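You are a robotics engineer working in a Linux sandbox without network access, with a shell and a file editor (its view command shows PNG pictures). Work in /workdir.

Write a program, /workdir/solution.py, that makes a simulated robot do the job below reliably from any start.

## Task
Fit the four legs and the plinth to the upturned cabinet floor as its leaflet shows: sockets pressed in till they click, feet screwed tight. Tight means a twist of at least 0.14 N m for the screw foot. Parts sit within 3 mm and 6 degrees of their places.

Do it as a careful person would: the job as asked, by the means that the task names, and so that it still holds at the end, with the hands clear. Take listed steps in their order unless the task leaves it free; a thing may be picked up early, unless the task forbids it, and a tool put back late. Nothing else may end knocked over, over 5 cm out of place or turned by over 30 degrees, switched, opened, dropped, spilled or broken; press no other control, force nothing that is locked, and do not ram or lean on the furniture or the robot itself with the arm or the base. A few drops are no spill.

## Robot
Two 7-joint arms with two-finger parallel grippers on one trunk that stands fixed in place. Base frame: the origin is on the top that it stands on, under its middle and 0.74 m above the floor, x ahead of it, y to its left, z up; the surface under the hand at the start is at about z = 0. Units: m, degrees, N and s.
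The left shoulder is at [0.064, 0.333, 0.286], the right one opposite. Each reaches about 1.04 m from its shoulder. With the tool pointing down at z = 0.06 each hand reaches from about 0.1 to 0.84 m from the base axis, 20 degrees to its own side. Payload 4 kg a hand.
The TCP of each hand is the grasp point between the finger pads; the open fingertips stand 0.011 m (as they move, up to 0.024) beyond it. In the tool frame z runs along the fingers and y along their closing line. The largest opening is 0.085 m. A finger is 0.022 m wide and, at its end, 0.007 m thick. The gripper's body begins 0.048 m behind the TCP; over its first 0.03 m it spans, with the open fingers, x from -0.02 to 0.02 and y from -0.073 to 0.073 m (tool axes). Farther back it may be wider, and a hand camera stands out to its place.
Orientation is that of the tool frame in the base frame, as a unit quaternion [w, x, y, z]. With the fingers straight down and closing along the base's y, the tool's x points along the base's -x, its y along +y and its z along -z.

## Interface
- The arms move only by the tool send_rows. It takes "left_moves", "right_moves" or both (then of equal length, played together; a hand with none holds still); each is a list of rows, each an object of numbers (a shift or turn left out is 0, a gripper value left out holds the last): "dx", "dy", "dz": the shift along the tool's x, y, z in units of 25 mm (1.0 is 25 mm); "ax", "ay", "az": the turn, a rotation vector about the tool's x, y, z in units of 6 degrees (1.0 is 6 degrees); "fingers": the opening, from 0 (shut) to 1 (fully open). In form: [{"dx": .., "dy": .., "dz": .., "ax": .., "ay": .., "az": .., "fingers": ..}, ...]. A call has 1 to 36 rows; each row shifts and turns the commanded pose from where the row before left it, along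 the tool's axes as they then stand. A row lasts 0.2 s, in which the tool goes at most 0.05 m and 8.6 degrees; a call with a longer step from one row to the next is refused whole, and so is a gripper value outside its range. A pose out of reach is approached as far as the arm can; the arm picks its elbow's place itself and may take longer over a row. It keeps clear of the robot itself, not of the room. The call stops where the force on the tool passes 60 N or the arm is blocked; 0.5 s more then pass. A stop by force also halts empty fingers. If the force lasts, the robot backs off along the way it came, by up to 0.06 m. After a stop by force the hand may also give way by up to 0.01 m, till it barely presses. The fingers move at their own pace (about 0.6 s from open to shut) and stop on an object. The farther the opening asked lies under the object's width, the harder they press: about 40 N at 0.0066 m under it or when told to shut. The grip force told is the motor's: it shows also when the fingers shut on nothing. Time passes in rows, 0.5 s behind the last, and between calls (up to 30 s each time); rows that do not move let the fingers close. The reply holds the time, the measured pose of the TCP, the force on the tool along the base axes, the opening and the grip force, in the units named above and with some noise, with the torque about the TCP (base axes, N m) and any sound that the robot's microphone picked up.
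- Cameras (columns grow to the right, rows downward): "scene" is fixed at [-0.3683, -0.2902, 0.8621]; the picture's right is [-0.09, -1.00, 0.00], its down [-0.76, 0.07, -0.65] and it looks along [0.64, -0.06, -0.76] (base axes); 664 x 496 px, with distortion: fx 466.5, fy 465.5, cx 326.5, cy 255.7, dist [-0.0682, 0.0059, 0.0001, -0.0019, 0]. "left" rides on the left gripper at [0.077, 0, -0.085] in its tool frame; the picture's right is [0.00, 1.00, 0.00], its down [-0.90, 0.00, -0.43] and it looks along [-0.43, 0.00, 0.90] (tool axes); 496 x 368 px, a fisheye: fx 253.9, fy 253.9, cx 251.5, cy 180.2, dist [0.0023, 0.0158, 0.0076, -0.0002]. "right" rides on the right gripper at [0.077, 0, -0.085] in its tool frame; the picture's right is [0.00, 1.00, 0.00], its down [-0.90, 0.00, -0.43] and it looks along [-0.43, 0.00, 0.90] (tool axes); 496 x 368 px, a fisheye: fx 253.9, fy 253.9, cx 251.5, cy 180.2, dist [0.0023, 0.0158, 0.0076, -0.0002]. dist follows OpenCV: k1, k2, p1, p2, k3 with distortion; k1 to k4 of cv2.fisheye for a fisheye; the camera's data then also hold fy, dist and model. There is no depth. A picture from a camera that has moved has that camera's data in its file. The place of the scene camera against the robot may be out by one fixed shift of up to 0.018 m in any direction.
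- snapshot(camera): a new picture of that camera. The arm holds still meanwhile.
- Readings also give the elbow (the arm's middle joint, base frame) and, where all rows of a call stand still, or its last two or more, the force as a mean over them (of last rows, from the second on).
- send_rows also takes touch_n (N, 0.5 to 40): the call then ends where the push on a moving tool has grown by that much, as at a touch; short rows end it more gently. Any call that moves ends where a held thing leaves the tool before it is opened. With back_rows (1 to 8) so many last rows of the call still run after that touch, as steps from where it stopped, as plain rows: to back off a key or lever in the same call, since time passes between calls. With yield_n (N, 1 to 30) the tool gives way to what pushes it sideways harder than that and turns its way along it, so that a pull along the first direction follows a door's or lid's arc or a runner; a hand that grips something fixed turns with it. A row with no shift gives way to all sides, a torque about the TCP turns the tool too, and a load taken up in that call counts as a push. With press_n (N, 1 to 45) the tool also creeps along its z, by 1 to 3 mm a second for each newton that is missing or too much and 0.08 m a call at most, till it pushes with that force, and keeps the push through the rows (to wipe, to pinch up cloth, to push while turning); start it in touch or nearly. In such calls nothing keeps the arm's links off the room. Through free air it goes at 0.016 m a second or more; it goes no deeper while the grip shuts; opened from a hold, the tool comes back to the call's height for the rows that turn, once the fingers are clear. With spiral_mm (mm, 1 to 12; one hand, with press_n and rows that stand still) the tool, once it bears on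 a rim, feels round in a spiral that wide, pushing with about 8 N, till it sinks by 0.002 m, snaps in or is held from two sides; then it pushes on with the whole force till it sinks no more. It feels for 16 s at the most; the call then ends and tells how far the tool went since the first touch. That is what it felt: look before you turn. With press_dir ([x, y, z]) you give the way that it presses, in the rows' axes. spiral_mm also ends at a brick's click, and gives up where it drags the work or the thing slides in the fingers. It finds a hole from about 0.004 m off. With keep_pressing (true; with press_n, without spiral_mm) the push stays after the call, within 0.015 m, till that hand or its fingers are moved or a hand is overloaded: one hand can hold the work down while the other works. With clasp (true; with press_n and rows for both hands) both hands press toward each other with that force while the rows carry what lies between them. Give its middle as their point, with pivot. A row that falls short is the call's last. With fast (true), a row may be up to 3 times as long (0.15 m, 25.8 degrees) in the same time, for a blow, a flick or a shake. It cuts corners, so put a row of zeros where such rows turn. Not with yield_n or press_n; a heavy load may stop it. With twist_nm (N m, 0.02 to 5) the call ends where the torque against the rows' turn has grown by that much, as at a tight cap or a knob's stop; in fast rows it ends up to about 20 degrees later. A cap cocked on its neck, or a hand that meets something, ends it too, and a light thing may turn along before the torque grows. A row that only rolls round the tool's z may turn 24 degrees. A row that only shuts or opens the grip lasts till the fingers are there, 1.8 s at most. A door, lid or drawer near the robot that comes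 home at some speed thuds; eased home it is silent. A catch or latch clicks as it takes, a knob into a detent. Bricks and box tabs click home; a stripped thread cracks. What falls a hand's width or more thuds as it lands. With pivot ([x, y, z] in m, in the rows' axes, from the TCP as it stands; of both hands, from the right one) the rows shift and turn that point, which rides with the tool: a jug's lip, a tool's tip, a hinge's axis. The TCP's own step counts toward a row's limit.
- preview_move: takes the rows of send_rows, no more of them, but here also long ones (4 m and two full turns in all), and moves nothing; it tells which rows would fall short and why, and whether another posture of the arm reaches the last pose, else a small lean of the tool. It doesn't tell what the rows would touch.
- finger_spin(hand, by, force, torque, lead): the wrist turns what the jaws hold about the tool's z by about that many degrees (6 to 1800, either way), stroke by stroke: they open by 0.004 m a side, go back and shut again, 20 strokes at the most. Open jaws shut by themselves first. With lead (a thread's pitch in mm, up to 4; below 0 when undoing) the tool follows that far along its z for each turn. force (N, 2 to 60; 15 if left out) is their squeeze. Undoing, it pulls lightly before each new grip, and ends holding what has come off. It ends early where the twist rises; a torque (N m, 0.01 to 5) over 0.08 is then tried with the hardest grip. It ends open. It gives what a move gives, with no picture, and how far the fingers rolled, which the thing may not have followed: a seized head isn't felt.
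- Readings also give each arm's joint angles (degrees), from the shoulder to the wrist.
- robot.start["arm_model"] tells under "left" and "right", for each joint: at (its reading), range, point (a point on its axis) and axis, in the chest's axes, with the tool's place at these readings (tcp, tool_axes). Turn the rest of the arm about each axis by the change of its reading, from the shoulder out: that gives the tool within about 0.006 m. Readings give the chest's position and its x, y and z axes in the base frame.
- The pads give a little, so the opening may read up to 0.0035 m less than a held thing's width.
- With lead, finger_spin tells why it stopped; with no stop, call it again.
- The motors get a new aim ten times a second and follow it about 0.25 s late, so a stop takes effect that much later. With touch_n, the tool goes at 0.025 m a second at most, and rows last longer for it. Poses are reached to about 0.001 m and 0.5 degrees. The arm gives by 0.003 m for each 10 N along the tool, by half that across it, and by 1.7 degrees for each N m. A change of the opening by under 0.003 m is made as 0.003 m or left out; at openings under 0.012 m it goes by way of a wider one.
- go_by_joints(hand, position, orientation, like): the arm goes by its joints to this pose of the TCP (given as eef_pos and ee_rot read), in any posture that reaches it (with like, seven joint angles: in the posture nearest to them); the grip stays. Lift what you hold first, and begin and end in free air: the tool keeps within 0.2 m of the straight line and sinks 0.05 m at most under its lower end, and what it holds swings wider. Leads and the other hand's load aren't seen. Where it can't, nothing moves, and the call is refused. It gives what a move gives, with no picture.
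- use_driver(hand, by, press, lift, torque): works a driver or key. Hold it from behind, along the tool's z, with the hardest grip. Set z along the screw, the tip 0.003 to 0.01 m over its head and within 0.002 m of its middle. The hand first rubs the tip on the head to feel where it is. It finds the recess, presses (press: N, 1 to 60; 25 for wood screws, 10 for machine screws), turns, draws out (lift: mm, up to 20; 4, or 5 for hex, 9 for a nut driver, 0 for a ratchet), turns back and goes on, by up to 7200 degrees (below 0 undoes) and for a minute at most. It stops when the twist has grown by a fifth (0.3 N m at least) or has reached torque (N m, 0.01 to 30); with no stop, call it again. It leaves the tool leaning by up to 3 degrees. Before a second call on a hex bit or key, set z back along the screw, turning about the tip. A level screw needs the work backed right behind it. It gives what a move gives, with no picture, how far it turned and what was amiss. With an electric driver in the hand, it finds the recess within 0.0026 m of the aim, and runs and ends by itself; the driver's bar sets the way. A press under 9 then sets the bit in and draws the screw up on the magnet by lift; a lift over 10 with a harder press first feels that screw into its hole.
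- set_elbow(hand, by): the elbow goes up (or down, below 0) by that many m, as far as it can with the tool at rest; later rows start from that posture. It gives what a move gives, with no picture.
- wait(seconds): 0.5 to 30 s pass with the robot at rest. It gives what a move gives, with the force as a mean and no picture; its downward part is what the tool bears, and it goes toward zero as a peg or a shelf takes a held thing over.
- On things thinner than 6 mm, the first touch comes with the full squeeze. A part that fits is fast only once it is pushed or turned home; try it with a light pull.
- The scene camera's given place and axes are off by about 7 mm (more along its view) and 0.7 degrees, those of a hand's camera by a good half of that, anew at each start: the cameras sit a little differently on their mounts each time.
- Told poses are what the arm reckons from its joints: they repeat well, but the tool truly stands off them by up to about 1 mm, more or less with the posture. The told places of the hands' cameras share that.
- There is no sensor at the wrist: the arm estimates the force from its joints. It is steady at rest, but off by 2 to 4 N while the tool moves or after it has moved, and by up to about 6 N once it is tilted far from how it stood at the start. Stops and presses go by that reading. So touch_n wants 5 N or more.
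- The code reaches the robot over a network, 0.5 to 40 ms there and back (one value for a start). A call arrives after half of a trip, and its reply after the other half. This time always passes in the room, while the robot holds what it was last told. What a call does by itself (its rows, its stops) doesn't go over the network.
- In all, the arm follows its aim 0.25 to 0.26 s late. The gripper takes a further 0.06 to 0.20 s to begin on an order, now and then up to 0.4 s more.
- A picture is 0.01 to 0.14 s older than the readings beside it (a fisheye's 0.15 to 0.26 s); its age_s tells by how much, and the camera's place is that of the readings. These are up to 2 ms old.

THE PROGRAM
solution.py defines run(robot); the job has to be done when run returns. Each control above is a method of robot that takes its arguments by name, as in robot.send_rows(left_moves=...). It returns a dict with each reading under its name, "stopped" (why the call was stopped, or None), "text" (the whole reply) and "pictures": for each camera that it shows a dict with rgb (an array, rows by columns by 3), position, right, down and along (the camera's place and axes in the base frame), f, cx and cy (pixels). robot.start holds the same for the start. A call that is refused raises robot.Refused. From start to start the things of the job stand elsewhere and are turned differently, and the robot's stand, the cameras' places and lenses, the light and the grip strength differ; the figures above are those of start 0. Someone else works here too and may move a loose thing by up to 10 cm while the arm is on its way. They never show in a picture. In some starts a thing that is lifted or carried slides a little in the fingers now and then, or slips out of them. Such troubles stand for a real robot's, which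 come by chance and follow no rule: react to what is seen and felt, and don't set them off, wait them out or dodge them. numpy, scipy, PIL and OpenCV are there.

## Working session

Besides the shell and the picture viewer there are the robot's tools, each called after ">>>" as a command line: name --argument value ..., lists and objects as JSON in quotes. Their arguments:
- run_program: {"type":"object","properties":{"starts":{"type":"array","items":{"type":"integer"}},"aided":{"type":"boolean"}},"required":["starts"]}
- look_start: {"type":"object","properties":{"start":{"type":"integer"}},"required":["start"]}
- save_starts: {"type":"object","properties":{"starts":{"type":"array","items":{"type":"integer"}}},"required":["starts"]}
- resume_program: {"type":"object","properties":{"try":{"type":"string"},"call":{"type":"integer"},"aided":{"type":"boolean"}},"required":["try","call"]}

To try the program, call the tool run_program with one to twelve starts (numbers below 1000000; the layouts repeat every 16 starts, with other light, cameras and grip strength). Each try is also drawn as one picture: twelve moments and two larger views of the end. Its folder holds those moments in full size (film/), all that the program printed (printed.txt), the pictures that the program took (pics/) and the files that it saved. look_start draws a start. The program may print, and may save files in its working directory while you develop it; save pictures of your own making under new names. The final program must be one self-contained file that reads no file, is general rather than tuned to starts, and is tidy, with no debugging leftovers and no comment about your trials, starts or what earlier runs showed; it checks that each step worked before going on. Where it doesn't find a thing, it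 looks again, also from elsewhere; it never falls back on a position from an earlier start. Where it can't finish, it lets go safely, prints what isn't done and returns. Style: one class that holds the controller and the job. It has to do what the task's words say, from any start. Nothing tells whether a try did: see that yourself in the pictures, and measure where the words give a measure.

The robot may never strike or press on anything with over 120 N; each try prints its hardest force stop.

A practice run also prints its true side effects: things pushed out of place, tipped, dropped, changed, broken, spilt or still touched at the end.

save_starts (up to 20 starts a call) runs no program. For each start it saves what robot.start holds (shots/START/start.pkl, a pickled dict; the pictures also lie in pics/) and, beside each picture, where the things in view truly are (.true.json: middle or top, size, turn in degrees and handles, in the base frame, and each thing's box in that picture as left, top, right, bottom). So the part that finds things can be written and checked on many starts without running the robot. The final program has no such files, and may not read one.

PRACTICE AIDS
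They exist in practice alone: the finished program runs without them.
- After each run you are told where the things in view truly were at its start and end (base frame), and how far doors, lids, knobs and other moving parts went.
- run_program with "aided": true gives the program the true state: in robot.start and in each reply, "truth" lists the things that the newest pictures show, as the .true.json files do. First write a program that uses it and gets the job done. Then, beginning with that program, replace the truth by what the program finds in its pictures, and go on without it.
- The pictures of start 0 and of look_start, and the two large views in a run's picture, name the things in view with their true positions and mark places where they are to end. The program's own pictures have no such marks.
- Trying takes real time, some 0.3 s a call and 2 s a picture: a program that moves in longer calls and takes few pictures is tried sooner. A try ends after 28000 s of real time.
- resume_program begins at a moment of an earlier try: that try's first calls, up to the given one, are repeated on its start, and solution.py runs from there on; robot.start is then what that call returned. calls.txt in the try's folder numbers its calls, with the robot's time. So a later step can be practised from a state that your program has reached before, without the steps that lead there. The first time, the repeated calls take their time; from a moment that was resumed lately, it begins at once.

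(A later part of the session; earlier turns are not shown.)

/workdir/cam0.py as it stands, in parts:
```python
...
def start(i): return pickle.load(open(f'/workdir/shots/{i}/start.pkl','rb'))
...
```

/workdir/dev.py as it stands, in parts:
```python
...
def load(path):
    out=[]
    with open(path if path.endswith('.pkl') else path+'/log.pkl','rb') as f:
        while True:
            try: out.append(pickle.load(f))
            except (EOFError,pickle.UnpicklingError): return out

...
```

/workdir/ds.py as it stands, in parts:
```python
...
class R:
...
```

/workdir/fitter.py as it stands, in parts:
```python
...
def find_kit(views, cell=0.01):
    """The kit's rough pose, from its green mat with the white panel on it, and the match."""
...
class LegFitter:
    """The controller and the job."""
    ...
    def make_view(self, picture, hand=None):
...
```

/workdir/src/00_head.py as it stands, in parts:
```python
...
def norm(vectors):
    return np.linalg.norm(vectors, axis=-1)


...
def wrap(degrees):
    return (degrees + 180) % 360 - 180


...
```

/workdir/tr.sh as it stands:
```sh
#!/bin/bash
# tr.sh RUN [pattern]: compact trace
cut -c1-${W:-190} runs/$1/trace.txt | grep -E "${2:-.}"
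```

```bash
cd /workdir; cat src/10_vision.py; cat ds.py
```

```text
# -------------------------------------------------------------------------------- pictures

VOXEL = 0.004
GOOD_FIT = 0.6


def camera_pose(picture):
    pose = shift(picture["position"])
    pose[:3, :3] = np.transpose([picture["right"], picture["down"], picture["along"]])
    return pose


def project(view, points):
    """Pixel coordinates of points; those behind the camera fall outside the picture."""
    x, y, z = np.moveaxis((points - view.pose[:3, 3]) @ view.pose[:3, :3], -1, 0)
    lens, k = view.lens, view.lens["dist"]
    off_axis = np.hypot(x, y) + 1e-9
    if lens["model"] == "fisheye":
        radius = np.minimum(np.arctan2(off_axis, z), 1.5)
        radius = radius * np.polyval([k[3], k[2], k[1], k[0], 1], radius ** 2)
    else:
        radius = np.minimum(off_axis / np.maximum(z, 1e-6), 1.5)
        radius = radius * np.polyval([k[4], k[1], k[0], 1], radius ** 2)
    return np.stack([lens["cx"] + lens["f"] * radius * x / off_axis,
                     lens["cy"] + lens["fy"] * radius * y / off_axis], -1)


def sight_lines(view, pixels):
    """Unit directions in the base frame through pixels (N, 2) of a hand camera."""
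    lens, k = view.lens, view.lens["dist"]
    flat = (pixels - [lens["cx"], lens["cy"]]) / [lens["f"], lens["fy"]]
    off_axis = norm(flat)
    for _ in range(8):
        off_axis = norm(flat) / np.polyval([k[3], k[2], k[1], k[0], 1], off_axis ** 2)
    return np.c_[unit(flat) * np.sin(off_axis)[:, None], np.cos(off_axis)] @ view.pose[:3, :3].T


def sample(image, pixels):
    """An image's values at pixel coordinates, 0 outside it."""
    flat = pixels.reshape(-1, 2).astype(np.float32)
    grid = np.resize(flat, (len(flat) // 1024 + 1, 1024, 2))
    values = cv2.remap(image, grid, None, cv2.INTER_LINEAR).reshape(-1, *image.shape[2:])
    return values[:len(flat)].reshape(pixels.shape[:-1] + image.shape[2:])


def paint(mask, view, pose, prisms, value=1):
    """Fill the outline of a body into a mask."""
    for prism in prisms:
        low, high = rims(prism)
        cuts = np.linspace(0, 1, int((prism.z1 - prism.z0) / 0.06) + 2)
        for a, b in zip(cuts, cuts[1:]):
            pixels = project(view, carry(pose, np.r_[low + (high - low) * a,
                                                     low + (high - low) * b]))
            if (norm(pixels - [view.lens["cx"], view.lens["cy"]]) < 1.35 * view.lens["f"]).any():
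                hull = cv2.convexHull(np.round(pixels * 16).astype(np.int32))
                cv2.fillConvexPoly(mask, hull, value, shift=4)
    return mask


def unhidden(view, centres, radii):
    """Where a hand camera's picture is not covered by the spheres or by the lens rim."""
    mask = np.zeros(view.rgb.shape[:2], np.uint8)
    cv2.circle(mask, (int(view.lens["cx"]), int(view.lens["cy"])), int(1.05 * view.lens["f"]), 1,
               -1)
    arc = np.linspace(0, 2 * np.pi, 12, endpoint=False)[:, None]
    for centre, radius in zip(centres, radii):
        line = centre - view.pose[:3, 3]
        if norm(line) > 1.5 * radius and angle(line, view.pose[:3, 2]) < 80:
            across = unit(np.cross(line, view.pose[:3, 0]))
            ring = across * np.cos(arc) + np.cross(unit(line), across) * np.sin(arc)
            pixels = project(view, centre + ring * (1.04 * radius + 0.0005))
            cv2.fillConvexPoly(mask, cv2.convexHull(np.round(pixels).astype(np.int32)), 0)
    return mask


def find_kit(views, cell=0.01):
    """The kit's rough pose, from its green mat with the white panel on it, and the match."""
    xs, ys = np.arange(-0.3, 1.2, cell), np.arange(-1.1, 1.1, cell)
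    ground = np.stack(np.meshgrid(xs, ys, [0.015]), -1)[:, :, 0]
    total, count = np.zeros(ground.shape[:2] + (2,)), np.zeros(ground.shape[:2])
    for view in views:
        pixels = project(view, ground)
        seen = sample(view.free, pixels) > 0
        rgb = sample(cv2.GaussianBlur(np.float32(view.rgb), (0, 0), 1.5), pixels) + 10
        green = rgb @ [-1, 2, -1] / rgb.sum(-1)
        white = rgb.min(-1) / np.median(rgb.min(-1)[seen])
        total[seen] += np.c_[np.clip((green[seen] - np.median(green[seen])) / 0.06, -0.3, 1),
                             np.clip((white[seen] - 1) / 0.5, -0.3, 1)]
        count += seen
    evidence = (total / np.maximum(count, 1)[..., None]).astype(np.float32)
    window = np.stack(np.meshgrid(*[np.arange(-56, 57) * cell] * 2, [0.0]), -1)[:, :, 0]
    best = (0.0, None)
    for heading in range(0, 360, 2):
        x, y, _ = np.moveaxis(window @ turn(Z, heading)[:3, :3], -1, 0)
        panel = (abs(x) < 0.18) & (abs(y) < 0.11)
        mat = (abs(x) < 0.45) & (abs(y - 0.045) < 0.165) & ~panel
        around = (abs(x) < 0.5) & (abs(y - 0.045) < 0.215) & ~mat
        kernels = mat / mat.sum() - around / around.sum(), (panel / panel.sum() - mat / mat.sum())
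        score = sum(cv2.filter2D(evidence[..., i], -1, kernel, borderType=cv2.BORDER_CONSTANT)
                    for i, kernel in enumerate(kernels))
        row, column = np.unravel_index(score.argmax(), score.shape)
        if score.max() > best[0]:
            best = score.max(), shift([xs[column], ys[row], 0]) @ turn(Z, heading)
    return best[1], best[0]


def find_holes(view):
    """Pixel centres of the small dark spots on a white ground."""
    blue = np.float32(view.rgb[..., 2])
    ground = cv2.medianBlur(blue.astype(np.uint8), 31).astype(np.float32) + 1
    shade = cv2.GaussianBlur(blue, (0, 0), 0.7) / ground
    labels, _ = ndimage.label(shade < 0.75)
    found, white = [], view.rgb[blue >= np.percentile(blue, 90)].mean(0)
    for number, box in enumerate(ndimage.find_objects(labels), 1):
        wide = tuple(slice(s.start - 4, s.stop + 4) for s in box)
        sizes = [s.stop - s.start for s in box]
        if (not 3 <= min(sizes) <= max(sizes) <= 24 or min(s.start for s in wide) < 0
                or wide[0].stop > blue.shape[0] or wide[1].stop > blue.shape[1]):
            continue
        spot = ndimage.binary_dilation(labels[wide] == number, iterations=2)
        around = view.rgb[wide][~spot].mean(0) / white
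        if (view.free[wide].all() and shade[wide][~spot].min() > 0.8 and shade[wide].min() < 0.62
                and around.min() > 0.8 * around.max() and around.min() > 0.45):
            weight = np.clip((0.9 - shade[wide]) / 0.35, 0, 1) * spot
            row, column = ndimage.center_of_mass(weight)
            found.append((wide[1].start + column, wide[0].start + row))
    return np.reshape(found, (-1, 2))


def at_height(view, pixels, height):
    lines = sight_lines(view, pixels)
    return view.pose[:3, 3] + lines * ((height - view.pose[2, 3]) / lines[:, 2:])


def match_holes(view, panel, tolerance):
    """The numbers and the pixels of the panel's holes that a picture shows."""
    pixels = find_holes(view)
    if not len(pixels):
        return np.zeros(0, int), pixels
    gaps = norm(carry(panel, HOLES)[:, None] - at_height(view, pixels, panel[2, 3] + PANEL_TOP))
    numbers = np.flatnonzero(gaps.min(1) < tolerance)
    return numbers, pixels[gaps.argmin(1)[numbers]]


def find_panel(view, rough):
    """The panel's pose from its holes, either way round near a rough pose; None if unsure."""
    spots = at_height(view, find_holes(view), PANEL_TOP)
    best = (6, None)
    for (a, b), (i, j) in itertools.product(itertools.permutations(spots, 2),
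                                            itertools.combinations(range(8), 2)):
        span, known = b - a, HOLES[j] - HOLES[i]
        if norm(known) < 0.2 or abs(norm(span) - norm(known)) > 0.015:
            continue
        pose = turn(Z, np.degrees(np.arctan2(span[1], span[0]) - np.arctan2(known[1], known[0])))
        pose[:3, 3] = (a + b) / 2 - pose[:3, :3] @ (HOLES[i] + HOLES[j]) / 2
        gaps = norm(carry(pose, HOLES)[:, None] - spots).min(1)
        score = (gaps < 0.009).sum() + 1 / (1 + 1000 * gaps.mean())
        if score > best[0] and norm(pose[:3, 3] - rough[:3, 3]) < 0.07:
            best = score, pose
    return best[1]


def right_way_round(views, panel):
    """The holes lie nearer to the panel's back edge than to its front, which tells the two apart."""
    ways = panel, panel @ shift(Y * (LEGS[0, 1] + LEGS[2, 1])) @ turn(Z, 180)
    strip = np.array([[x, y, PANEL_TOP] for x in np.linspace(-0.1, 0.1, 9) for y in (-0.1, -0.092)])

    def whiteness(way):
        pixels = [project(view, carry(way, strip)) for view in views]
        return np.median(np.concatenate([sample(view.rgb[..., 2], where)[sample(view.free, where) > 0]
                                         for view, where in zip(views, pixels)]))

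    return max(ways, key=whiteness)


def seen_from(view, mount):
    """The same picture with another place of the camera on the hand."""
    return SimpleNamespace(**{**vars(view), "pose": view.tool @ mount})


def calibrate(views, mount, panel):
    """The camera's place on the hand and the panel's pose that best explain the holes seen."""
    def apply(step):
        return mount @ nudge(step), panel @ nudge(np.r_[step[6:9], 0, 0, step[9]])

    def misses(step):
        new_mount, new_panel = apply(step)
        return np.concatenate(
            [(project(seen_from(view, new_mount), carry(new_panel, HOLES[numbers])) - pixels).ravel()
             for view, (numbers, pixels) in zip(views, matches)]
            + [step[:6] / [0.02, 0.02, 0.02, 0.04, 0.04, 0.04], [step[8] / 0.001]])

    step = np.zeros(10)
    for tolerance in (0.017, 0.008, 0.003):
        matches = [match_holes(seen_from(view, apply(step)[0]), apply(step)[1], tolerance)
                   for view in views]
        step = least_squares(misses, step, x_scale=0.001, loss="cauchy").x
    count = sum(len(numbers) for numbers, _ in matches)
    return (*apply(step), count, np.sqrt(np.mean(misses(step) ** 2)))


import pickle,glob,numpy as np,cv2
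import dev,fitter
from fitter import *
class R:
    Refused=Exception
def dataset(run,state=None):
    calls=dev.load(run); r=R(); r.start=calls[0][2]
    f=LegFitter(r); st=state or pickle.load(open(run+'/state.pkl','rb'))
    f.mounts=st['mounts']; f.kit=st['kit']; f.panel=st['panel']; views=[]; T={}
    for n,(name,k,rep) in enumerate(calls):
        if isinstance(rep,str): continue
        f.readings.update(rep)
        for t in rep.get('truth',[]): T[(t['name'],tuple(t.get('centre',[0])))]=t
        if name=='snapshot':
            f.hand=k['camera']; v=f.make_view(rep['pictures'][k['camera']],k['camera']); v.call=n; v.truth=rep.get('truth'); views.append(v)
    return f,views,list(T.values())
KN={'leg socket':'socket','leg tube':'tube','screw foot':'foot','plinth board':'plinth'}
def runs(): return sorted(glob.glob('/workdir/runs/00[89]_start*')+glob.glob('/workdir/runs/010_start*'),key=lambda s:int(s.split('start')[1]))
H={'socket':.038,'tube':.085,'foot':.047,'plinth':.075}
def true_pose(t):
    k=KN[t['name']]
    return k,shift(np.array(t['centre'])-Z*H[k]/2)@turn(Z,t['yaw'])
def draw(view,things,g=0.7):
    S=3
    im=cv2.resize((255*(np.clip(view.rgb,0,255)/255)**g*(0.6+0.4*view.free[...,None])).astype(np.uint8),None,fx=S,fy=S,interpolation=cv2.INTER_CUBIC)
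    for k,P,*_ in things:
        pts,d,s,o=visible_edges(view,k,P,[])
        if not len(pts): continue
        for p,oo in zip(project(view,carry(P,pts)),o):
            cv2.circle(im,tuple(int(x) for x in np.round((p+.5)*S-.5)),1,(255,0,0) if oo else (255,255,0),-1)
    return im
def crop(view,k,P,r=0.06,size=240,things=None):
    im=draw(view,things or [(k,P)]); c=carry(P,np.mean(bounds(SOLIDS[k]),0)[None])[0]
    px=(project(view,c[None])[0]*3).astype(int); R=int(r/norm(c-view.pose[:3,3])*254*3)
    im=cv2.copyMakeBorder(im,2000,2000,2000,2000,0)[px[1]+2000-R:px[1]+2000+R,px[0]+2000-R:px[0]+2000+R]
    return cv2.resize(im,(size,size),interpolation=cv2.INTER_AREA)
def compare(k,P,T):
    c=carry(P,np.mean(bounds(SOLIDS[k]),0)[None])[0]
    t=min([t for t in T if t['name'] in KN],key=lambda t:norm(c-t['centre']))
    per={'socket':180,'tube':90,'foot':1,'plinth':360}[k]
    yaw=np.degrees(np.arctan2(P[1,0],P[0,0])); dy=(yaw-t['yaw']+per/2)%per-per/2
    return KN[t['name']],(c-t['centre'])*1000,angle(P[:3,2],Z),t['tilt'],dy,t
def old_views(run,names,f=None):
    if f is None:
        r=R(); r.start=pickle.load(open('/workdir/shots/0/start.pkl','rb')); f=LegFitter(r)
    V=[]
    for n in names:
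        d=pickle.load(open(f'/workdir/runs/{run}/snap_{n}.pkl','rb')); f.readings.update(d); h=list(d['pictures'])[0]
        v=f.make_view(d['pictures'][h],h); v.truth=d.get('truth'); v.width=f.opening(h); V.append(v)
    return f,V
def old_setup():
    f,V=old_views('006_start0',[f'cr{i}' for i in range(7)])
    m,P,c,e=calibrate(V,f.mounts['right'],shift([.4174,-.347,0])@turn(Z,-45)); f.mounts['right']=m; f.kit=f.panel=P
    _,W=old_views('006_start0',[f'cl{i}' for i in range(6)],f); f.mounts['left']=calibrate(W,f.mounts['left'],P)[0]
    f.bal=colour_balance([seen_from(v,m) for v in V],P)
    return f
```

View /workdir/runs/020_start103/film/00_0s.png

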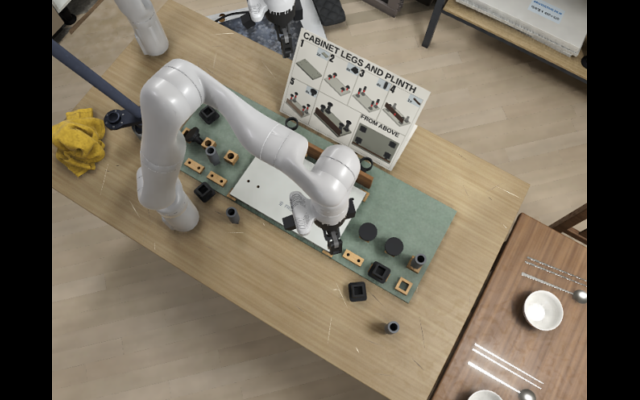

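```bash
cd /workdir; cat > t28.py <<'E'
from ds import *
import sys,time
def head(path,n):
    out=[]
    with open(path+'/log.pkl','rb') as f:
        while len(out)<n:
            try: out.append(pickle.load(f))
            except Exception: break
    return out
def desc(P,T): return f"yaw {wrap(np.degrees(np.arctan2(P[1,0],P[0,0]))-T['yaw']):5.0f} off {norm(P[:2,3]-T['centre'][:2])*1000:3.0f}"
for run in sorted(glob.glob('runs/01[89]_*')+glob.glob('runs/020_*')):
    calls=head(run,45); r=R(); r.start=calls[0][2]; f=LegFitter(r)
    T=[t for t in r.start['truth'] if t['name']=='cabinet floor panel'][0]
    views=[f.make_view(p,n if n in f.arms else None) for n,p in r.start['pictures'].items()]
    P,m=find_kit(views); V=[]
    for nm,k,rep in calls:
        if isinstance(rep,str): continue
        f.readings.update(rep)
        if nm=='snapshot' and k['camera']=='left' and len(V)<6: V.append(f.make_view(rep['pictures']['left'],'left'))
    Q,m2=find_kit(V); Q3,m3=find_kit(V+views)
    print(run[5:],desc(P,T),f'{m:.2f} |',desc(Q,T),f'{m2:.2f} |',desc(Q3,T),f'{m3:.2f}')
E
python3 t28.py
```

```text
018_start0 yaw    -1 off  13 1.22 | yaw     1 off   4 1.15 | yaw    -1 off   4 1.18
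018_start1 yaw    -7 off   8 1.25 | yaw     1 off   4 1.34 | yaw     1 off   4 1.35
018_start10 yaw     1 off   3 1.17 | yaw     1 off   3 1.26 | yaw     1 off   3 1.21
018_start11 yaw    -1 off   8 1.22 | yaw   177 off   8 1.18 | yaw    -1 off   8 1.24
018_start12 yaw    -1 off   8 1.35 | yaw     1 off   4 1.37 | yaw    -1 off   4 1.39
018_start13 yaw     1 off  14 1.19 | yaw    -1 off   5 1.19 | yaw     1 off   5 1.21
018_start14 yaw     1 off   9 1.29 | yaw     1 off   5 1.36 | yaw     1 off   5 1.36
018_start3 yaw    -1 off   4 1.21 | yaw    -1 off   4 1.16 | yaw    -1 off   4 1.20
018_start5 yaw    -1 off   9 1.33 | yaw     1 off   3 1.41 | yaw    -1 off   9 1.39
018_start6 yaw    -1 off  13 1.34 | yaw     1 off   4 1.28 | yaw    -1 off  13 1.31
018_start8 yaw    -1 off   8 1.29 | yaw    -1 off   4 1.15 | yaw    -1 off   4 1.23
018_start9 yaw     1 off   8 1.24 | yaw     1 off   4 0.93 | yaw     1 off   8 1.05
019_start0 yaw    -1 off  13 1.22 | yaw    -1 off   4 1.16 | yaw    -1 off   4 1.18
019_start1 yaw    -7 off   8 1.25 | yaw     1 off   4 1.34 | yaw     1 off   4 1.35
019_start10 yaw     1 off   3 1.17 | yaw     1 off   3 1.26 | yaw     1 off   3 1.21
019_start12 yaw    -1 off   8 1.35 | yaw     1 off   4 1.37 | yaw    -1 off   4 1.39
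019_start13 yaw     1 off  14 1.19 | yaw    -1 off   5 1.19 | yaw     1 off   5 1.21
019_start14 yaw     1 off   9 1.29 | yaw     1 off   5 1.37 | yaw     1 off   5 1.36
019_start15 yaw    -1 off   4 1.32 | yaw    -1 off   4 1.30 | yaw    -1 off   4 1.33
019_start2 yaw    -1 off  14 1.17 | yaw     1 off   5 1.27 | yaw    -1 off   5 1.27
019_start4 yaw    -1 off   4 1.10 | yaw    -1 off   4 1.25 | yaw    -1 off   4 1.29
019_start7 yaw    -1 off   4 1.30 | yaw     1 off   4 1.26 | yaw    -1 off   4 1.30
019_start8 yaw    -1 off   8 1.29 | yaw    -1 off   4 1.15 | yaw    -1 off   4 1.23
019_start9 yaw     1 off   8 1.24 | yaw     1 off   4 0.93 | yaw     1 off   8 1.05
020_start100 yaw     1 off   4 1.29 | yaw     1 off   4 1.26 | yaw     1 off   4 1.31
020_start101 yaw    -1 off  11 1.15 | yaw     1 off   2 1.41 | yaw    -1 off   2 1.35
020_start102 yaw    -1 off   4 1.19 | yaw    -1 off   4 1.24 | yaw    -1 off   4 1.29
020_start103 yaw  -175 off   4 1.16 | yaw    -1 off   4 1.26 | yaw    -1 off   4 1.25
020_start104 yaw    -1 off  18 1.42 | yaw    -1 off   4 1.33 | yaw    -1 off   4 1.39
020_start105 yaw    -1 off  10 1.35 | yaw     1 off   4 1.32 | yaw     1 off   4 1.33
020_start106 yaw    -1 off   3 1.29 | yaw     1 off   3 1.31 | yaw    -1 off   3 1.29
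020_start107 yaw    -1 off   4 1.31 | yaw    -1 off   4 1.32 | yaw     1 off   4 1.32
020_start108 yaw     1 off   4 1.30 | yaw    -1 off   4 1.28 | yaw     1 off   4 1.33
020_start109 yaw     1 off   8 1.35 | yaw     1 off   8 1.20 | yaw     1 off   4 1.27
```

```bash
cd /workdir; W=170 ./tr.sh 020_start105 | awk '$1>=525' | head -60
```

```text
  525 #349   !! INJECT drop ('plinth', 1, 'go_by_joints', 1, 0.7) <[457.6, -310.3, 167.5] tilt8.3 yaw-44.5>
  528 #352   go_by_joints  z235.1
  528 #352  !! fit a move was stopped: the held thing left the tool q []
  528 #352  recover 
  528 #353  fit plinth 0 
  528 #353   search_near [0.4827, -0.285, 0.1998] 
  544 #366    take_stock -> [] missing []
  551 #367   grasp plinth<[449.5, -313.5, 32.1] tilt69.6 yaw-45.2> grip(lean 14 h49 o85) right
  552 #369    confirm ->  q[0.66] err[0.9 1.5 0.3] tilt 69.1/70 yaw -0.1
  557 #372    advance 10 -> 0.0009508 F[0.4, 0.8, 2.9] M[-0.1, 0.04, 0.11] w84.7 z80.1 
  558 #373    send_rows stopped in row 1 (right hand): the held thing left the tool; the commanded pose is now the measured one z84.3
  561 #376   !! grasp the fingers did not shut on the plinth q []
  561 #376  recover 
  562 #377  fit plinth 0 
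  562 #377   search_near [0.4518, -0.3097, 0.0367] 
  578 #390    take_stock -> [] missing []
  591 #392   grasp plinth<[450.0, -313.5, 32.3] tilt71.7 yaw-45.1> grip(lean 15 h48 o85) right
  592 #394    confirm ->  q[0.64] err[1.  0.8 0.5] tilt 71.4/72 yaw -0.1
  597 #397    advance 10 -> 0.0007429 F[-0.6, 0.9, 2.4] M[0.05, -0.04, 0.09] w85.0 z78.7 
  599 #398    send_rows stopped in row 1 (right hand): the held thing left the tool; the commanded pose is now the measured one z79.5
  602 #401   !! grasp the fingers did not shut on the plinth q []
  602 #401  recover 
  603 #402  fit plinth 0 
  603 #402   search_near [0.4503, -0.3132, 0.033] 
  620 #416    take_stock -> [] missing []
  627 #417   grasp plinth<[450.4, -313.2, 32.9] tilt72.8 yaw-45.1> grip(lean -15 h48 o85) right
  628 #419    confirm ->  q[0.73] err[ 1.2 -0.1 -0.2] tilt 72.4/72 yaw -0.2
  632 #422    advance 10 -> 0.001512 F[2.0, -0.3, 0.2] M[0.04, 0.27, 0.11] w85.0 z80.0 
  638 #426   !! grasp the fingers did not shut on the plinth q []
  638 #426  recover 
  638 #427  fit plinth 0 
  638 #427   search_near [0.4513, -0.3133, 0.037] 
  655 #439    take_stock -> [] missing []
  662 #440   grasp plinth<[466.5, -297.1, 32.6] tilt73.1 yaw-45.3> grip(lean 14 h47 o85) right
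  663 #442    confirm ->  q[0.6] err[0.8 1.2 0. ] tilt 72.5/73 yaw -0.4
  668 #445    advance 10 -> 0.0007207 F[-0.1, 0.4, 1.3] M[0.02, 0.07, 0.1] w85.0 z79.0 
  672 #449   !! grasp the fingers did not shut on the plinth q []
  672 #449  recover 
  673 #450  fit plinth 0 
  673 #450   search_near [0.4664, -0.2942, 0.0334] 
  690 #462    take_stock -> [] missing []
  694 #463   grasp plinth<[466.5, -297.3, 32.3] tilt73.7 yaw-45.3> grip(lean -16 h47 o85) right
  695 #465    confirm ->  q[0.74] err[ 0.7 -0.1  0.6] tilt 73.4/73 yaw -0.4
  699 #468    advance 10 -> 0.0008037 F[1.2, 1.2, 1.6] M[-0.19, 0.15, 0.11] w85.0 z78.4 
  705 #472   !! grasp the fingers did not shut on the plinth q []
  705 #472  recover 
  706 #473  fit plinth 0 
  706 #473   search_near [0.4684, -0.2965, 0.0359] 
  722 #485    take_stock -> [] missing []
  728 #486   grasp foot<[588.3, -523.3, 10.5] tilt0.6 yaw-39.8> grip(lean -0 h48 o72) right
  729 #488    !! confirm the foot is not where it was q [0.06]
  729 #488  recover 
  730 #489  fit plinth 0 
  730 #489   search_near [0.588, -0.5232, 0.034] 
  746 #502    take_stock -> [[0.5967, -0.355, 0.03]] missing []
  761 #503   grasp foot<[619.7, -491.4, 10.5] tilt0.2 yaw-48.6> grip(lean -0 h48 o72) right
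  762 #505    confirm ->  q[0.85] err[ 0.2  1.  -0.6] tilt 0.4/0 yaw -0.4
  767 #508    advance 10 -> 0.000703 F[-0.3, 0.5, 2.3] M[-0.18, -0.06, 0.08] w72.4 z58.8 
  771 #511   put_down 
  781 #514    advance 6 -> 0.01523 F[0.7, 0.4, 1.7] M[-0.07, 0.0, 0.11] w53.6 z48.0 the force on the
```

```bash
cd /workdir; cat src/15_parts.py
```

```text
def colour_balance(views, kit):
    """The camera's gains for red, green and blue, from how it shows the mat."""
    spots = carry(kit, np.array([[x, y, MAT_TOP] for x in np.arange(-0.43, 0.44, 0.02)
                                 for y in (0.05, 0.08, 0.11, 0.16, 0.19) if abs(x) > 0.2]))
    colours = []
    for view in views:
        pixels = project(view, spots)
        colours.append(sample(view.rgb, pixels)[sample(view.free, pixels) > 0] + 1.0)
    colours = np.vstack(colours)
    return np.median(colours / colours.mean(1, keepdims=True), 0) / MAT_COLOUR


def develop(view, balance):
    """Add a picture's tones, and how much each pixel looks like a dark or a grey part."""
    red, green, blue = np.moveaxis(view.rgb / np.float32(balance), -1, 0)
    light = (red + green + blue) / 3
    orange, greenish = (cv2.GaussianBlur(tint, (0, 0), 0.9)
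                        for tint in (red - blue, green - (red + blue) / 2))
    tint = np.maximum(orange / 0.31, greenish / 0.085)
    ground = (tint > 0.7 * light + 10) & (view.free > 0)
    level = np.percentile(light[ground], 60) if ground.sum() > 2000 else 150.0
    light = cv2.GaussianBlur(light, (0, 0), 0.6) / level
    white = light + 1.5 * np.minimum(orange / level, 0)
    view.parts = np.clip(np.minimum(1.35 - 1.6 * tint / level, (1.15 - white) / 0.3),
                         0, 1).astype(np.float32)
    view.brown = np.clip(np.minimum((orange / (light * level + 10) - 0.37) / 0.12, (1.1 - light) / 0.2),
                         0, 1).astype(np.float32)
    view.tones = np.dstack([light, orange / level * 0.5, greenish / level * 1.5]).astype(np.float32)
    return view


def likeness(view, kind, pixels):
    """How much the picture looks like a part of that kind at the pixels (0 to 1)."""
    like = sample(view.parts, pixels)
    return np.maximum(like, sample(view.brown, pixels)) if kind == "plinth" else like


def crossings(origin, points, pose, prisms, shrink):
    """Where sight lines first enter the prisms, as a share of the way to the points."""
    start = (origin - pose[:3, 3]) @ pose[:3, :3]
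    ways = (points - origin) @ pose[:3, :3]
    first = np.full(len(points), np.inf)
    for prism in prisms:
        normals, offsets = faces(prism)
        rates = ways @ normals.T + 1e-12
        shares = (offsets - shrink - normals @ start) / rates
        enter = np.where(rates < 0, shares, -np.inf).max(1)
        leave = np.where(rates > 0, shares, np.inf).min(1)
        first = np.where((enter < leave) & (leave > 0), np.minimum(first, enter), first)
    return first


def in_the_way(view, kind, pose, bodies):
    """Those prisms of the bodies that may hide some of a part at the pose."""
    lines = carry(pose, filling(kind, 0.02)) - view.pose[:3, 3]
    ways = view.pose[:3, 3] + lines * np.linspace(0.3, 1.0, 12)[:, None, None]
    return [(place, (prism,)) for place, prisms in bodies
            if distance_to([(place, prisms)], ways, 0.03).min() < 0.025 for prism in prisms
            if distance_to([(place, (prism,))], ways, 0.03).min() < 0.025]


def visible_edges(view, kind, pose, bodies):
    """Edge points that a view shows: their places, directions, sides and if they are outline."""
    points, directions, first, second = edges(kind)
    eye = carry(inverse(pose), view.pose[None, :3, 3])[0]
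    facing = [((eye - points) * normal).sum(1) > 0 for normal in (first, second)]
    contour = facing[0] != facing[1]
    crease = facing[0] & facing[1] & ((first * second).sum(1) < 0.85)
    opening = facing[0] & ((first * second).sum(1) > 0.9999)
    index = np.flatnonzero(contour | crease | opening)
    hit = crossings(eye, points[index], np.eye(4), SOLIDS[kind], 0.0002)
    clear = hit > 1
    world = carry(pose, points[index])
    for place, prisms in bodies:
        clear &= crossings(view.pose[:3, 3], world, place, prisms, -0.0003) > 0.995
    outline = (contour[index] & np.isinf(hit))[clear]
    index = index[clear]
    return points[index], directions[index], (first + second)[index], outline


def seek_edges(view, kind, pose, bodies, reach):
    """Search the picture across each edge point, up to reach pixels to either side."""
    points, directions, sides, outline = visible_edges(view, kind, pose, bodies)
    pixels, ahead, beside = project(view, carry(pose, np.stack(
        [points, points + 0.0005 * directions, points + 0.0005 * sides])))
    along = ahead - pixels
    across = unit(along[:, ::-1] * [1, -1])
    across *= np.sign(((beside - pixels) * across).sum(1) + 1e-9)[:, None]
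    steps = np.arange(-reach - 1.5, reach + 1.6, 0.5)
    lines = pixels[:, None] + across[:, None] * steps[:, None]
    tones = sum(sample(view.tones, lines + unit(along)[:, None] * aside) for aside in (-1, 0, 1)) / 3
    rise = tones[:, 3:] - tones[:, :-3]
    strength = norm(rise) / (0.25 + tones[..., :1].mean(1) / 3)
    inward = rise[..., 0] + 2 * (rise[..., 1] + rise[..., 2]) < 0
    strength[outline[:, None] & inward & (kind != "plinth")] *= 0.2
    steps = steps[:-3] + 0.75
    before, here, after = strength[:, :-2], strength[:, 1:-1], strength[:, 2:]
    merit = np.sqrt(here) * np.exp(-(steps[1:-1] / reach) ** 2) * ((here >= before) & (here > after))
    rows, best = np.arange(len(points)), merit.argmax(1)
    before, here, after = before[rows, best], here[rows, best], after[rows, best]
    offset = steps[best + 1] + np.clip(0.25 * (after - before) / (2 * here - before - after + 1e-9),
                                       -0.5, 0.5)
    usable = sample(view.free, lines[:, [0, len(steps) // 2, -1]]).all(1) & (norm(along) > 0.1)
    weight = np.clip((here - 0.04) / 0.2, 0, 1) * (merit.max(1) > 0)
    weight *= np.where(outline, 1.0, 0.5) * np.minimum(norm(along) * 2, 1)
    inside, outside = likeness(view, kind, pixels + across * np.array([-2.0, 2.5])[:, None, None])
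    return SimpleNamespace(**{name: values[usable] for name, values in dict(
        points=points, across=across, found=pixels + across * offset[:, None], offset=offset,
        weight=weight, outline=outline, contrast=inside - 0.5 * outside,
        sharp=here > 0.07).items()})


def agreement(match):
    """How well each edge point meets an edge, once a small shift of the whole view is taken out."""
    weighted = match.across * match.weight[:, None]
    slip = np.linalg.solve(weighted.T @ match.across + 4 * np.eye(2), weighted.T @ match.offset)
    return match.sharp * np.exp(-(match.offset - match.across @ slip) ** 2)


def fit_shape(kind, pose, views, bodies=(), slack=(0.01,) * 3 + (10,) * 3, reaches=(6, 4, 2.5, 2),
              middle=None):
    """Refine a part's pose on its edges in the views, and tell how well it then fits (0 to 1).

    slack says how far the given pose may be off, along and about the axes of a frame in the
    part: by default its own axes, at its middle.
    """
    middle = shift(np.mean(bounds(SOLIDS[kind]), 0)) if middle is None else middle
    given, stiffness = pose @ middle, 1 / np.r_[slack[:3], np.radians(slack[3:])]
    hiders = [in_the_way(view, kind, pose, bodies) for view in views]
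    trials = middle @ nudge(np.eye(7, 6) * 1e-4) @ inverse(middle)
    for reach in (*reaches, None):
        matches = [seek_edges(view, kind, pose, near, reach or 2)
                   for view, near in zip(views, hiders)]
        for _ in range(3 if reach else 0):
            drift = inverse(given) @ pose @ middle
            rates = [np.diag(stiffness)]
            misses = [np.r_[drift[:3, 3], Rotation.from_matrix(drift[:3, :3]).as_rotvec()] * stiffness]
            for view, match in zip(views, matches):
                gaps = ((project(view, carry(pose @ trials, match.points)) - match.found)
                        * match.across).sum(-1)
                trust = np.sqrt(match.weight) / (1 + (gaps[6] / (0.4 * reach)) ** 2)
                rates.append((gaps[:6] - gaps[6]).T / 1e-4 * trust[:, None])
                misses.append(gaps[6] * trust)
            step = np.linalg.lstsq(np.vstack(rates), -np.concatenate(misses), rcond=None)[0]
            pose = pose @ middle @ nudge(step) @ inverse(middle)
    if sum(match.outline.sum() for match in matches) < 12:
        return pose, 0.0
    agreed = np.concatenate([agreement(match) for match in matches])
    outline, contrast = (np.concatenate([getattr(match, name) for match in matches])
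                         for name in ("outline", "contrast"))
    return pose, (np.average(agreed, weights=np.where(outline, 1, 0.4))
                  * np.clip(contrast, 0, 1)[outline].mean() ** 0.3)


def sweep(kind, pose, changes, views, bodies):
    """Of many poses near a given one, that whose outline best divides part from ground."""
    poses, merit = pose @ changes, np.zeros(len(changes))
    for view in views:
        points, directions, sides, outline = visible_edges(
            view, kind, pose, in_the_way(view, kind, pose, bodies))
        across = unit(np.cross(directions, points - carry(inverse(pose), view.pose[None, :3, 3])))
        across *= np.sign((across * sides).sum(1))[:, None]
        picked = np.flatnonzero(outline)[::outline.sum() // 70 + 1]
        for side in (-1, 1):
            pixels = project(view, carry(poses, (points + side * 0.0025 * across)[picked]))
            merit -= side * ((likeness(view, kind, pixels) - 0.5) * sample(view.free, pixels)).sum(1)
    return poses[merit.argmax()]


def voxels(frame, low, high, pitch):
    """The size and the points of a grid that fills a box in the frame."""
    grid = np.meshgrid(*(np.arange(a, b, pitch, np.float32) for a, b in zip(low, high)),
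                       indexing="ij", copy=False)
    return grid[0].shape, carry(np.float32(frame), np.stack(grid, -1).reshape(-1, 3))


def carve(views, points, known, layer="parts"):
    """Which points look like a part from every side, leaving aside the known bodies."""
    yes, no = np.zeros((2, len(points)), np.int16)
    for view in views:
        hidden = np.zeros_like(view.free)
        for pose, prisms in known:
            paint(hidden, view, pose, prisms)
        hidden = cv2.dilate(hidden, np.ones((3, 3), np.uint8))
        verdict = np.where(getattr(view, layer) > 0.5, 1 - hidden, 2).astype(np.uint8) * view.free
        for index in np.array_split(np.flatnonzero(no < 3), len(points) // 50000 + 1):
            index = index[norm(points[index] - view.pose[:3, 3]) < 0.5]
            pixels = np.round(project(view, points[index])[:, ::-1]).astype(int)
            inside = ((pixels >= 0) & (pixels < verdict.shape)).all(1)
            votes = verdict[tuple(pixels[inside].T)]
            yes[index[inside]] += votes == 1
            no[index[inside]] += votes == 2
    return (yes >= 2) & (no < 3) & (no <= 0.25 * yes)


@lru_cache(None)
def attitudes(kind):
    """Orientations about its middle that cover all the ways in which a part can lie."""
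    poses = [turn(Z, heading) @ turn(Y, tilt) for tilt in range(0, 181, 15) for heading in
             np.linspace(0, 360, int(20 * np.sin(np.radians(tilt))) + 1, endpoint=False)]
    spins = np.arange(0, 180, 22.5) if kind == "socket" else [0]
    return combine(poses, turn(Z, spins), shift(-np.mean(bounds(SOLIDS[kind]), 0)))


def guesses(kind, solid, origin, count):
    """Poses in which a part fills much of a voxel solid, the best and distinct ones first."""
    depth = ndimage.distance_transform_edt(solid) - ndimage.distance_transform_edt(~solid)
    field = ndimage.gaussian_filter(np.clip(depth, -3, 1), 0.8)
    slopes = np.stack(np.gradient(ndimage.gaussian_filter(np.clip(depth, -6, 2), 1.0)), -1)
    cells = np.argwhere(solid)
    thickness = ndimage.gaussian_filter(solid.astype(float), 3)
    seed = np.unravel_index(thickness.argmax(), solid.shape)
    places = np.tile(cells[norm(cells - seed) < 9].mean(0), (len(attitudes(kind)), 1))
    clouds = carry(attitudes(kind), filling(kind, 0.008)) / VOXEL
    for _ in range(8):
        index = tuple(np.moveaxis(np.clip(np.round(clouds + places[:, None]).astype(int), 0,
                                          np.array(solid.shape) - 1), -1, 0))
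        places += 3 * slopes[index].mean(1)
    poses = shift(origin + places * VOXEL) @ attitudes(kind)
    merit, upright = field[index].mean(1), poses[:, 2, 2] > 0.999
    standing = poses[(merit + 9 * upright).argmax()].copy()
    standing[2, 3] = min(standing[2, 3], MAT_TOP) if standing[2, 3] < 0.025 else standing[2, 3]
    chosen = list(standing @ turn(Z, np.arange(0, 180, 22.5) if kind == "socket" else [0]))
    merit[angle(poses[:, :3, 2], Z) < 10] = -np.inf
    for _ in range(count):
        chosen.append(poses[merit.argmax()])
        similar = angle(poses[:, :3, 2], chosen[-1][:3, 2]) < 28
        if kind == "socket":
            similar &= abs(poses[:, :3, 0] @ chosen[-1][:3, 0]) > 0.85
        merit[similar] = -np.inf
    return chosen


def best_views(views, point, count):
    """Near and clear views of a point, from different sides."""
    if not views:
        return []
    lines = np.array([view.pose[:3, 3] - point for view in views])
    patch = point + np.r_[np.eye(3), -np.eye(3)] * 0.025
    merit = np.array([sample(view.free, project(view, patch)).mean() ** 2 for view in views])
    merit = merit / norm(lines) ** 2 * (norm(lines) < 0.5)
    chosen = []
    while len(chosen) < count and merit.max() > 0:
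        chosen.append(merit.argmax())
        merit *= np.clip(angle(lines, lines[chosen[-1]]) / 30, 0.3, 1)
        merit[chosen[-1]] = 0
    return [views[i] for i in chosen]


def fit_turned(kind, pose, views, bodies, **options):
    """Like fit_shape, but also trying the changes about and along its axis that look alike."""
    best = fit_shape(kind, pose, views, bodies, **options)
    spins = turn(Z, {"socket": [90], "tube": [22.5, 45, 67.5]}.get(kind, [0]))
    for changes in (spins, shift([-0.005 * Z, 0.005 * Z])):
        best = max([best] + [fit_shape(kind, guess, views, bodies, **options, reaches=(4, 2.5, 2))
                             for guess in best[0] @ changes], key=lambda fit: fit[1])
    return best


def fit_held(kind, tool, grip, views, bodies=()):
    """The pose of a part that may have slid or swung between the finger pads, and its fit."""
    start, hand = tool @ grip, inverse(grip)
    pads = (shift(carry(hand, 0.01 * Z[None])[0])
            @ turn(Z, np.degrees(np.arctan2(hand[1, 1], hand[0, 1])) - 90))
    rocks, spins = kind == "foot", kind == "tube"
    slack = (5e-4, 1e-4, 5e-4, 1.0 if rocks else 0.1, 0.5, 2.0 if spins else 0.1)

    def attempt(guess):
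        pose, quality = fit_shape(kind, guess, views, bodies, slack, (5, 3, 2), pads)
        toll = (8 * norm(((pose - start) @ pads)[:3, 3]) + 0.015 * angle(pose[:3, 2], start[:3, 2])
                + 0.002 * turn_between(pose, start))
        return SimpleNamespace(pose=pose, quality=quality, merit=quality - min(toll, 0.12))

    def best_of(pose, changes):
        return max(map(attempt, pose @ pads @ changes @ inverse(pads)), key=lambda fit: fit.merit)

    slides = shift(np.outer(np.arange(-0.004, 0.021, 0.004), -Z))
    best = best_of(start, slides)
    if best.quality < GOOD_FIT - 0.1:
        best = best_of(start, combine(slides, shift(np.outer([0, -0.006, 0.006], X)),
                                      turn(Y, [0, -10, 10, -22, 22, -36, 36, -52, 52])))
    if spins:
        best = best_of(best.pose, inverse(pads) @ turn(Z, np.arange(-40, 45, 10)) @ pads)
    steps = np.concatenate([shift(0.002 * np.array([X, -X, Z, -Z])), turn(Y, [-7, -3, 3, 7]),
                            turn(X, [-3, 3] if rocks else [0]), turn(Z, [-4, 4] if spins else [0])])
    for _ in range(4):
        better = best_of(best.pose, steps)
        if better.merit < best.merit + 0.005:
            break
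        best = better
    return best.pose, best.quality


def identify(starts, views, bodies, rounds):
    """The best fit (kind, pose, fit) from rough guesses; a poor one is shaken and fitted anew."""
    random, best = np.random.default_rng(0), (None, None, 0.0)
    for _ in range(rounds):
        fits = []
        for kind, guess in starts:
            near = best_views(views, middle_of(kind, guess), 4)
            if near:
                fits.append((kind, near, *fit_shape(kind, guess, near, bodies,
                                                    reaches=(9, 6, 4, 2.5, 2))))
        fits.sort(key=lambda fit: -fit[3])
        ranks = [fit[0] for fit in fits]
        best = max([best] + [(kind, *fit_turned(kind, pose, near, bodies))
                             for i, (kind, near, pose, _) in enumerate(fits)
                             if i < 2 or ranks.index(kind) == i], key=lambda fit: fit[2])
        if best[2] > GOOD_FIT + 0.1:
            break
        starts = [(kind, shaken(kind, pose, random)) for kind, _, pose, _ in fits[:5] * 4]
    return best


def shaken(kind, pose, random):
    middle = shift(np.mean(bounds(SOLIDS[kind]), 0))
    return pose @ middle @ nudge(random.normal(0, [0.002] * 3 + [0.25] * 3)) @ inverse(middle)


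def find_parts(views, frame, low, high, known, fixtures, kinds, tries=4):
    """New parts (kind, pose, fit) in a box of the frame, and places where others may stand."""
    size, points = voxels(frame, low, high, VOXEL)
    alive = np.flatnonzero(carve(views, points, known))
    alive = alive[distance_to(fixtures + known, points[alive]) > 0]
    found, suspects = [], []
    while True:
        solid = np.zeros(size, bool)
        solid.flat[alive] = True
        labels, _ = ndimage.label(ndimage.binary_opening(solid, np.ones((3, 3, 2))))
        sizes = np.bincount(labels.ravel())[1:] * VOXEL ** 3
        if sizes.max(initial=0) < 1.2e-5:
            return found, suspects
        cells = np.argwhere(labels == sizes.argmax() + 1)
        first, last = np.maximum(cells.min(0) - 8, 0), cells.max(0) + 9
        piece = ndimage.binary_dilation((labels == sizes.argmax() + 1)[tuple(map(slice, first, last))],
                                        iterations=4, mask=solid[tuple(map(slice, first, last))])
        bodies = known + [(pose, SOLIDS[kind]) for kind, pose, _ in found]
        starts = [(kind, frame @ guess) for kind in kinds for guess in
                  guesses(kind, np.pad(piece, 4), low + (first - 4) * VOXEL, tries)]
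        kind, pose, quality = identify(starts, views, fixtures + bodies, rounds=tries // 4)
        before = len(alive)
        if quality > GOOD_FIT:
            body = (pose, SOLIDS[kind])
            alive = alive[distance_to([body], points[alive]) > 0.006]
        if len(alive) < before - 100:
            found.append((kind, pose, quality))
            alive = alive[carve(views, points[alive], bodies + [body])]
        else:
            alive = np.setdiff1d(alive, np.ravel_multi_index(cells.T, solid.shape))
            if cells[:, 2].min() < 6:
                suspects.append(carry(frame, low + cells * VOXEL).mean(0) * [1, 1, 0] + 0.03 * Z)


def something_new(view, point, bodies):
    """Whether a picture shows, near a point, something like a part that no known body explains."""
    known = np.zeros_like(view.free)
    for pose, prisms in bodies:
        paint(known, view, pose, prisms)
    odd = (view.parts > 0.8) & (view.free > cv2.dilate(known, np.ones((11, 11), np.uint8)))
    rows, columns = np.nonzero(ndimage.binary_opening(odd, np.ones((13, 13))))
    places = at_height(view, np.c_[columns, rows], 0.03)
    return (norm((places - point)[:, :2]) < 0.1).sum() > 300


def find_plinth(views, frame, low, high, known):
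    """The plinth's pose from its brown board, and the fit; the pose is None if it isn't seen."""
    size, points = voxels(frame, low, high, 0.006)
    labels, _ = ndimage.label(carve(views, points, (), "brown").reshape(size))
    clouds = [points[labels.ravel() == number]
              for number in np.flatnonzero(np.bincount(labels.ravel())[1:] > 200) + 1]
    clouds.sort(key=lambda cloud: norm(np.sqrt(np.linalg.eigvalsh(np.cov(cloud.T)))
                                       - [0.005, 0.02, 0.1]))
    random, best = np.random.default_rng(0), (None, 0.0)
    board = shift(np.mean(bounds(SOLIDS["plinth"][:1]), 0))
    for cloud in clouds[:3] * 2:
        along = unit(np.linalg.svd(cloud - cloud.mean(0), full_matrices=False)[2][0] * [1, 1, 0])
        line = turn(Z, np.degrees(np.arctan2(along[1], along[0])))
        middle = line[:3, :3] @ np.mean(np.percentile(cloud @ line[:3, :3], [2, 98], axis=0), 0)
        ends = middle + np.outer([-0.15, 0.15], along)
        near = list({id(view): view for end in ends for view in best_views(views, end, 3)}.values())
        for guess in combine(shift(middle) @ line, turn(Z, [0, 180]), turn(X, PLINTH_ROLLS),
                             inverse(board)):
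            for scale in (1, 1, 0.6, 0.4, 0.2):
                steps = random.normal(0, [0.02, 0.008, 0.008, 0.12, 0.04, 0.04], (600, 6))
                changes = board @ nudge(np.r_[np.zeros((1, 6)), scale * steps]) @ inverse(board)
                guess = sweep("plinth", guess, changes, near, known)
            best = max(best, fit_shape("plinth", guess, near, known), key=lambda fit: fit[1])
        if best[1] > GOOD_FIT + 0.05:
            break
    return best
```

```bash
cd /workdir; W=170 ./tr.sh 020_start102 | awk '$1>=740 && $1<1080' | head -60; W=170 ./tr.sh 020_start102 | grep -B6 -A3 "get round"; W=170 ./tr.sh 020_start107 | grep -B6 -A3 "get round"
```

```text
  764 #460    offset_of [ 1.  -0.8  0. ] [0.63]
  764 #460    offset_of [ 0.2 -1.1  0.4] [0.64]
  764 #460   watch [0.69 0.63 0.64] moved [-2.2  0.1 -0.2] rot [-0.4  0.   0.3] err[-0.2  0.8 -0.4] tilt 24.5/24 yaw -0.5
  798 #484    offset_of [ 0.3 -1.6 -0.7] [0.7]
  798 #484    offset_of [-0.4 -1.7  0.8] [0.75]
  798 #484   watch [0.59 0.7  0.75] moved [-0.1 -0.1 -0.3] rot [ 0.2  0.5 -0.1] err[-0.5  1.7 -0.1] tilt 0.5/1 yaw -0.5
  804 #485   advance -> 0.0004691 F[0.6, 2.1, -2.1] M[-0.31, -0.01, -0.03] w12.0 z138.6 
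  806 #486   advance -> 0.0009824 F[0.6, 0.0, -0.1] M[-0.03, -0.08, 0.04] w12.0 z121.9 
  808 #488   advance -> 0.02797 F[0.7, 1.5, -2.2] M[0.01, 0.02, -0.04] w12.0 z121.5 the force on the
  812 #493   sits -> False q[0.27] err[ 0.9 -0.3 -5.8] tilt 4.4/9 yaw -0.2 off[ 0.6 -1.2  0.1]
  832 #512   sits -> False q[0.37] err[ 0.3  1.  -6.5] tilt 6.3/9 yaw -0.1 off[ 0.   0.2 -0.5]
  832 #512   unseat plinth<[352.6, -410.6, 26.7] tilt0.0 yaw-45.2> ->  
  832 #512  !! fit the plinth does not sit as it should q []
  832 #512  recover 
  833 #513  fit plinth 0 
  833 #513   search_near [0.3743, -0.3891, 0.064] 
  847 #525    take_stock -> [] missing []
  847 #525   fasten plinth<[356.5, -407.0, 28.2] tilt8.7 yaw-45.3> 
  852 #526    grasp plinth<[356.5, -407.0, 28.2] tilt8.7 yaw-45.3> grip(lean -0 h68 o38) right
  853 #528     confirm ->  q[0.75] err[-0.2  0.2 -0.8] tilt 8.5/9 yaw -0.2
  858 #531     advance 10 -> 0.0005959 F[0.2, 1.8, -0.1] M[-0.14, -0.04, -0.08] w37.6 z95.5 
  865 #534    press 10 3 -> False F[0.4, 2.9, 6.4] M[0.1, 0.18, 0.29] w12.0 z95.6 
  869 #539   sits -> False q[0.74] err[ 0.7  0.1 -1.2] tilt 6.0/6 yaw -0.0 off[1.4 0.2 2.8]
  890 #558   sits -> False q[0.72] err[ 0.2  0.1 -0.1] tilt 5.8/6 yaw -0.1 off[0.9 0.2 3.9]
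  890 #558   unseat plinth<[352.6, -410.6, 26.7] tilt0.0 yaw-45.2> ->  
  890 #558  !! fit the plinth does not sit as it should q []
  890 #558  recover 
  891 #559  fit plinth 0 
  891 #559   search_near [0.3743, -0.3891, 0.064] 
  910 #571    take_stock -> [] missing []
  910 #571   fasten plinth<[356.6, -407.5, 27.4] tilt6.1 yaw-45.3> 
  914 #572    grasp plinth<[356.6, -407.5, 27.4] tilt6.1 yaw-45.3> grip(lean -0 h68 o38) right
  915 #574     confirm ->  q[0.7] err[-0.4 -0.   0.1] tilt 5.5/6 yaw -0.4
  920 #577     advance 10 -> 0.0009967 F[-0.4, 1.7, 1.0] M[-0.17, -0.15, -0.07] w37.6 z95.8 
  926 #580    press 10 3 -> False F[-1.2, 2.9, 4.5] M[-0.54, -0.35, -0.17] w12.0 z96.0 
  931 #585   sits -> False q[0.65] err[-1.8 -0.3  1.9] tilt 2.4/5 yaw -0.6 off[-1.1 -1.1  4.9]
  951 #604   sits -> False q[0.71] err[-0.   0.5  0.2] tilt 4.5/5 yaw -0.3 off[ 0.6 -0.4  3.2]
  951 #604   unseat plinth<[352.6, -410.6, 26.7] tilt0.0 yaw-45.2> ->  
  951 #604  !! fit the plinth does not sit as it should q []
  951 #604  recover 
  952 #605  fit plinth 0 
  952 #605   search_near [0.3743, -0.3891, 0.064] 
  971 #617    take_stock -> [] missing []
  971 #617   fasten plinth<[355.8, -408.9, 27.3] tilt4.7 yaw-45.5> 
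  976 #618    grasp plinth<[355.8, -408.9, 27.3] tilt4.7 yaw-45.5> grip(lean -0 h68 o38) right
  977 #620     confirm ->  q[0.72] err[-0.3  0.5 -0.1] tilt 4.4/5 yaw -0.5
  982 #623     advance 10 -> 0.000739 F[-0.8, 2.2, 0.4] M[-0.35, -0.21, -0.01] w37.9 z95.3 
  988 #626    press 10 3 -> False F[-1.6, 3.0, 4.9] M[-0.55, -0.43, -0.01] w12.0 z95.0 
  993 #631   sits -> False q[0.67] err[-2. -1.  2.] tilt 1.7/4 yaw -0.7 off[-1.3 -1.8  5. ]
 1013 #650   sits -> False q[0.69] err[ 0.2  0.1 -0.3] tilt 3.8/4 yaw -0.4 off[ 0.9 -0.8  2.6]
 1013 #650   unseat plinth<[352.6, -410.6, 26.7] tilt0.0 yaw-45.2> ->  
 1013 #650  !! fit the plinth does not sit as it should q []
 1013 #650  recover 
 1014 #651  fit plinth 0 
 1014 #651   search_near [0.3743, -0.3891, 0.064] 
 1034 #663    take_stock -> [] missing []
 1034 #663   fasten plinth<[355.5, -409.3, 27.3] tilt4.0 yaw-45.6> 
 1038 #664    grasp plinth<[355.5, -409.3, 27.3] tilt4.0 yaw-45.6> grip(lean -0 h68 o38) right
 1039 #666     confirm ->  q[0.73] err[ 0.4 -0.1 -0.3] tilt 3.7/4 yaw -0.6
 1044 #669     advance 10 -> 0.001125 F[0.2, 2.3, 0.9] M[-0.36, -0.02, 0.14] w37.9 z95.1 
  203 #115   press 45 2 -> True F[0.9, 0.6, 6.3] M[-0.04, 0.37, 0.25] w36.0 z60.4 
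  207 #120   sits -> True q[0.83] err[-0.2 -0.  -0.5] tilt 0.9/0 yaw -0.3 off[-0.4 -0.6 -0.1]
  207 #120  fit socket 0 
  211 #122   grasp socket<[432.8, -589.8, -0.4] tilt0.4 yaw75.7> grip(lean -0 h40 o53) right
  212 #124    confirm ->  q[0.87] err[-0.1  0.3 -0.1] tilt 0.1/0 yaw -0.3
  219 #127    advance 10 -> 0.004685 F[2.0, 1.3, 7.5] M[0.04, 0.66, -0.15] w53.2 z44.9 
  221 #129   !! grasp the hand did not get round the socket q []
  221 #129  recover 
  222 #130  fit socket 0 
  222 #130   search_near [0.4329, -0.5897, 0.0001] 
   60 #41   survey 
  128 #89    take_stock -> [] missing []
  128 #89   fit socket 1 
  162 #90    grasp socket<[121.2, 36.1, -0.1] tilt0.3 yaw105.5> grip(lean 10 h43 o53) right
  163 #92     confirm ->  q[0.79] err[ 0.3  0.2 -1.1] tilt 0.8/0 yaw 0.7
  171 #96     advance 10 -> 0.01062 F[-1.9, -0.6, 2.6] M[0.02, -0.06, 0.09] w53.6 z52.7 the force on the
  173 #98    !! grasp the hand did not get round the socket q []
  173 #98   recover 
  174 #99   fit socket 1 
  174 #99    search_near [0.1211, 0.0362, -0.0009] 
```

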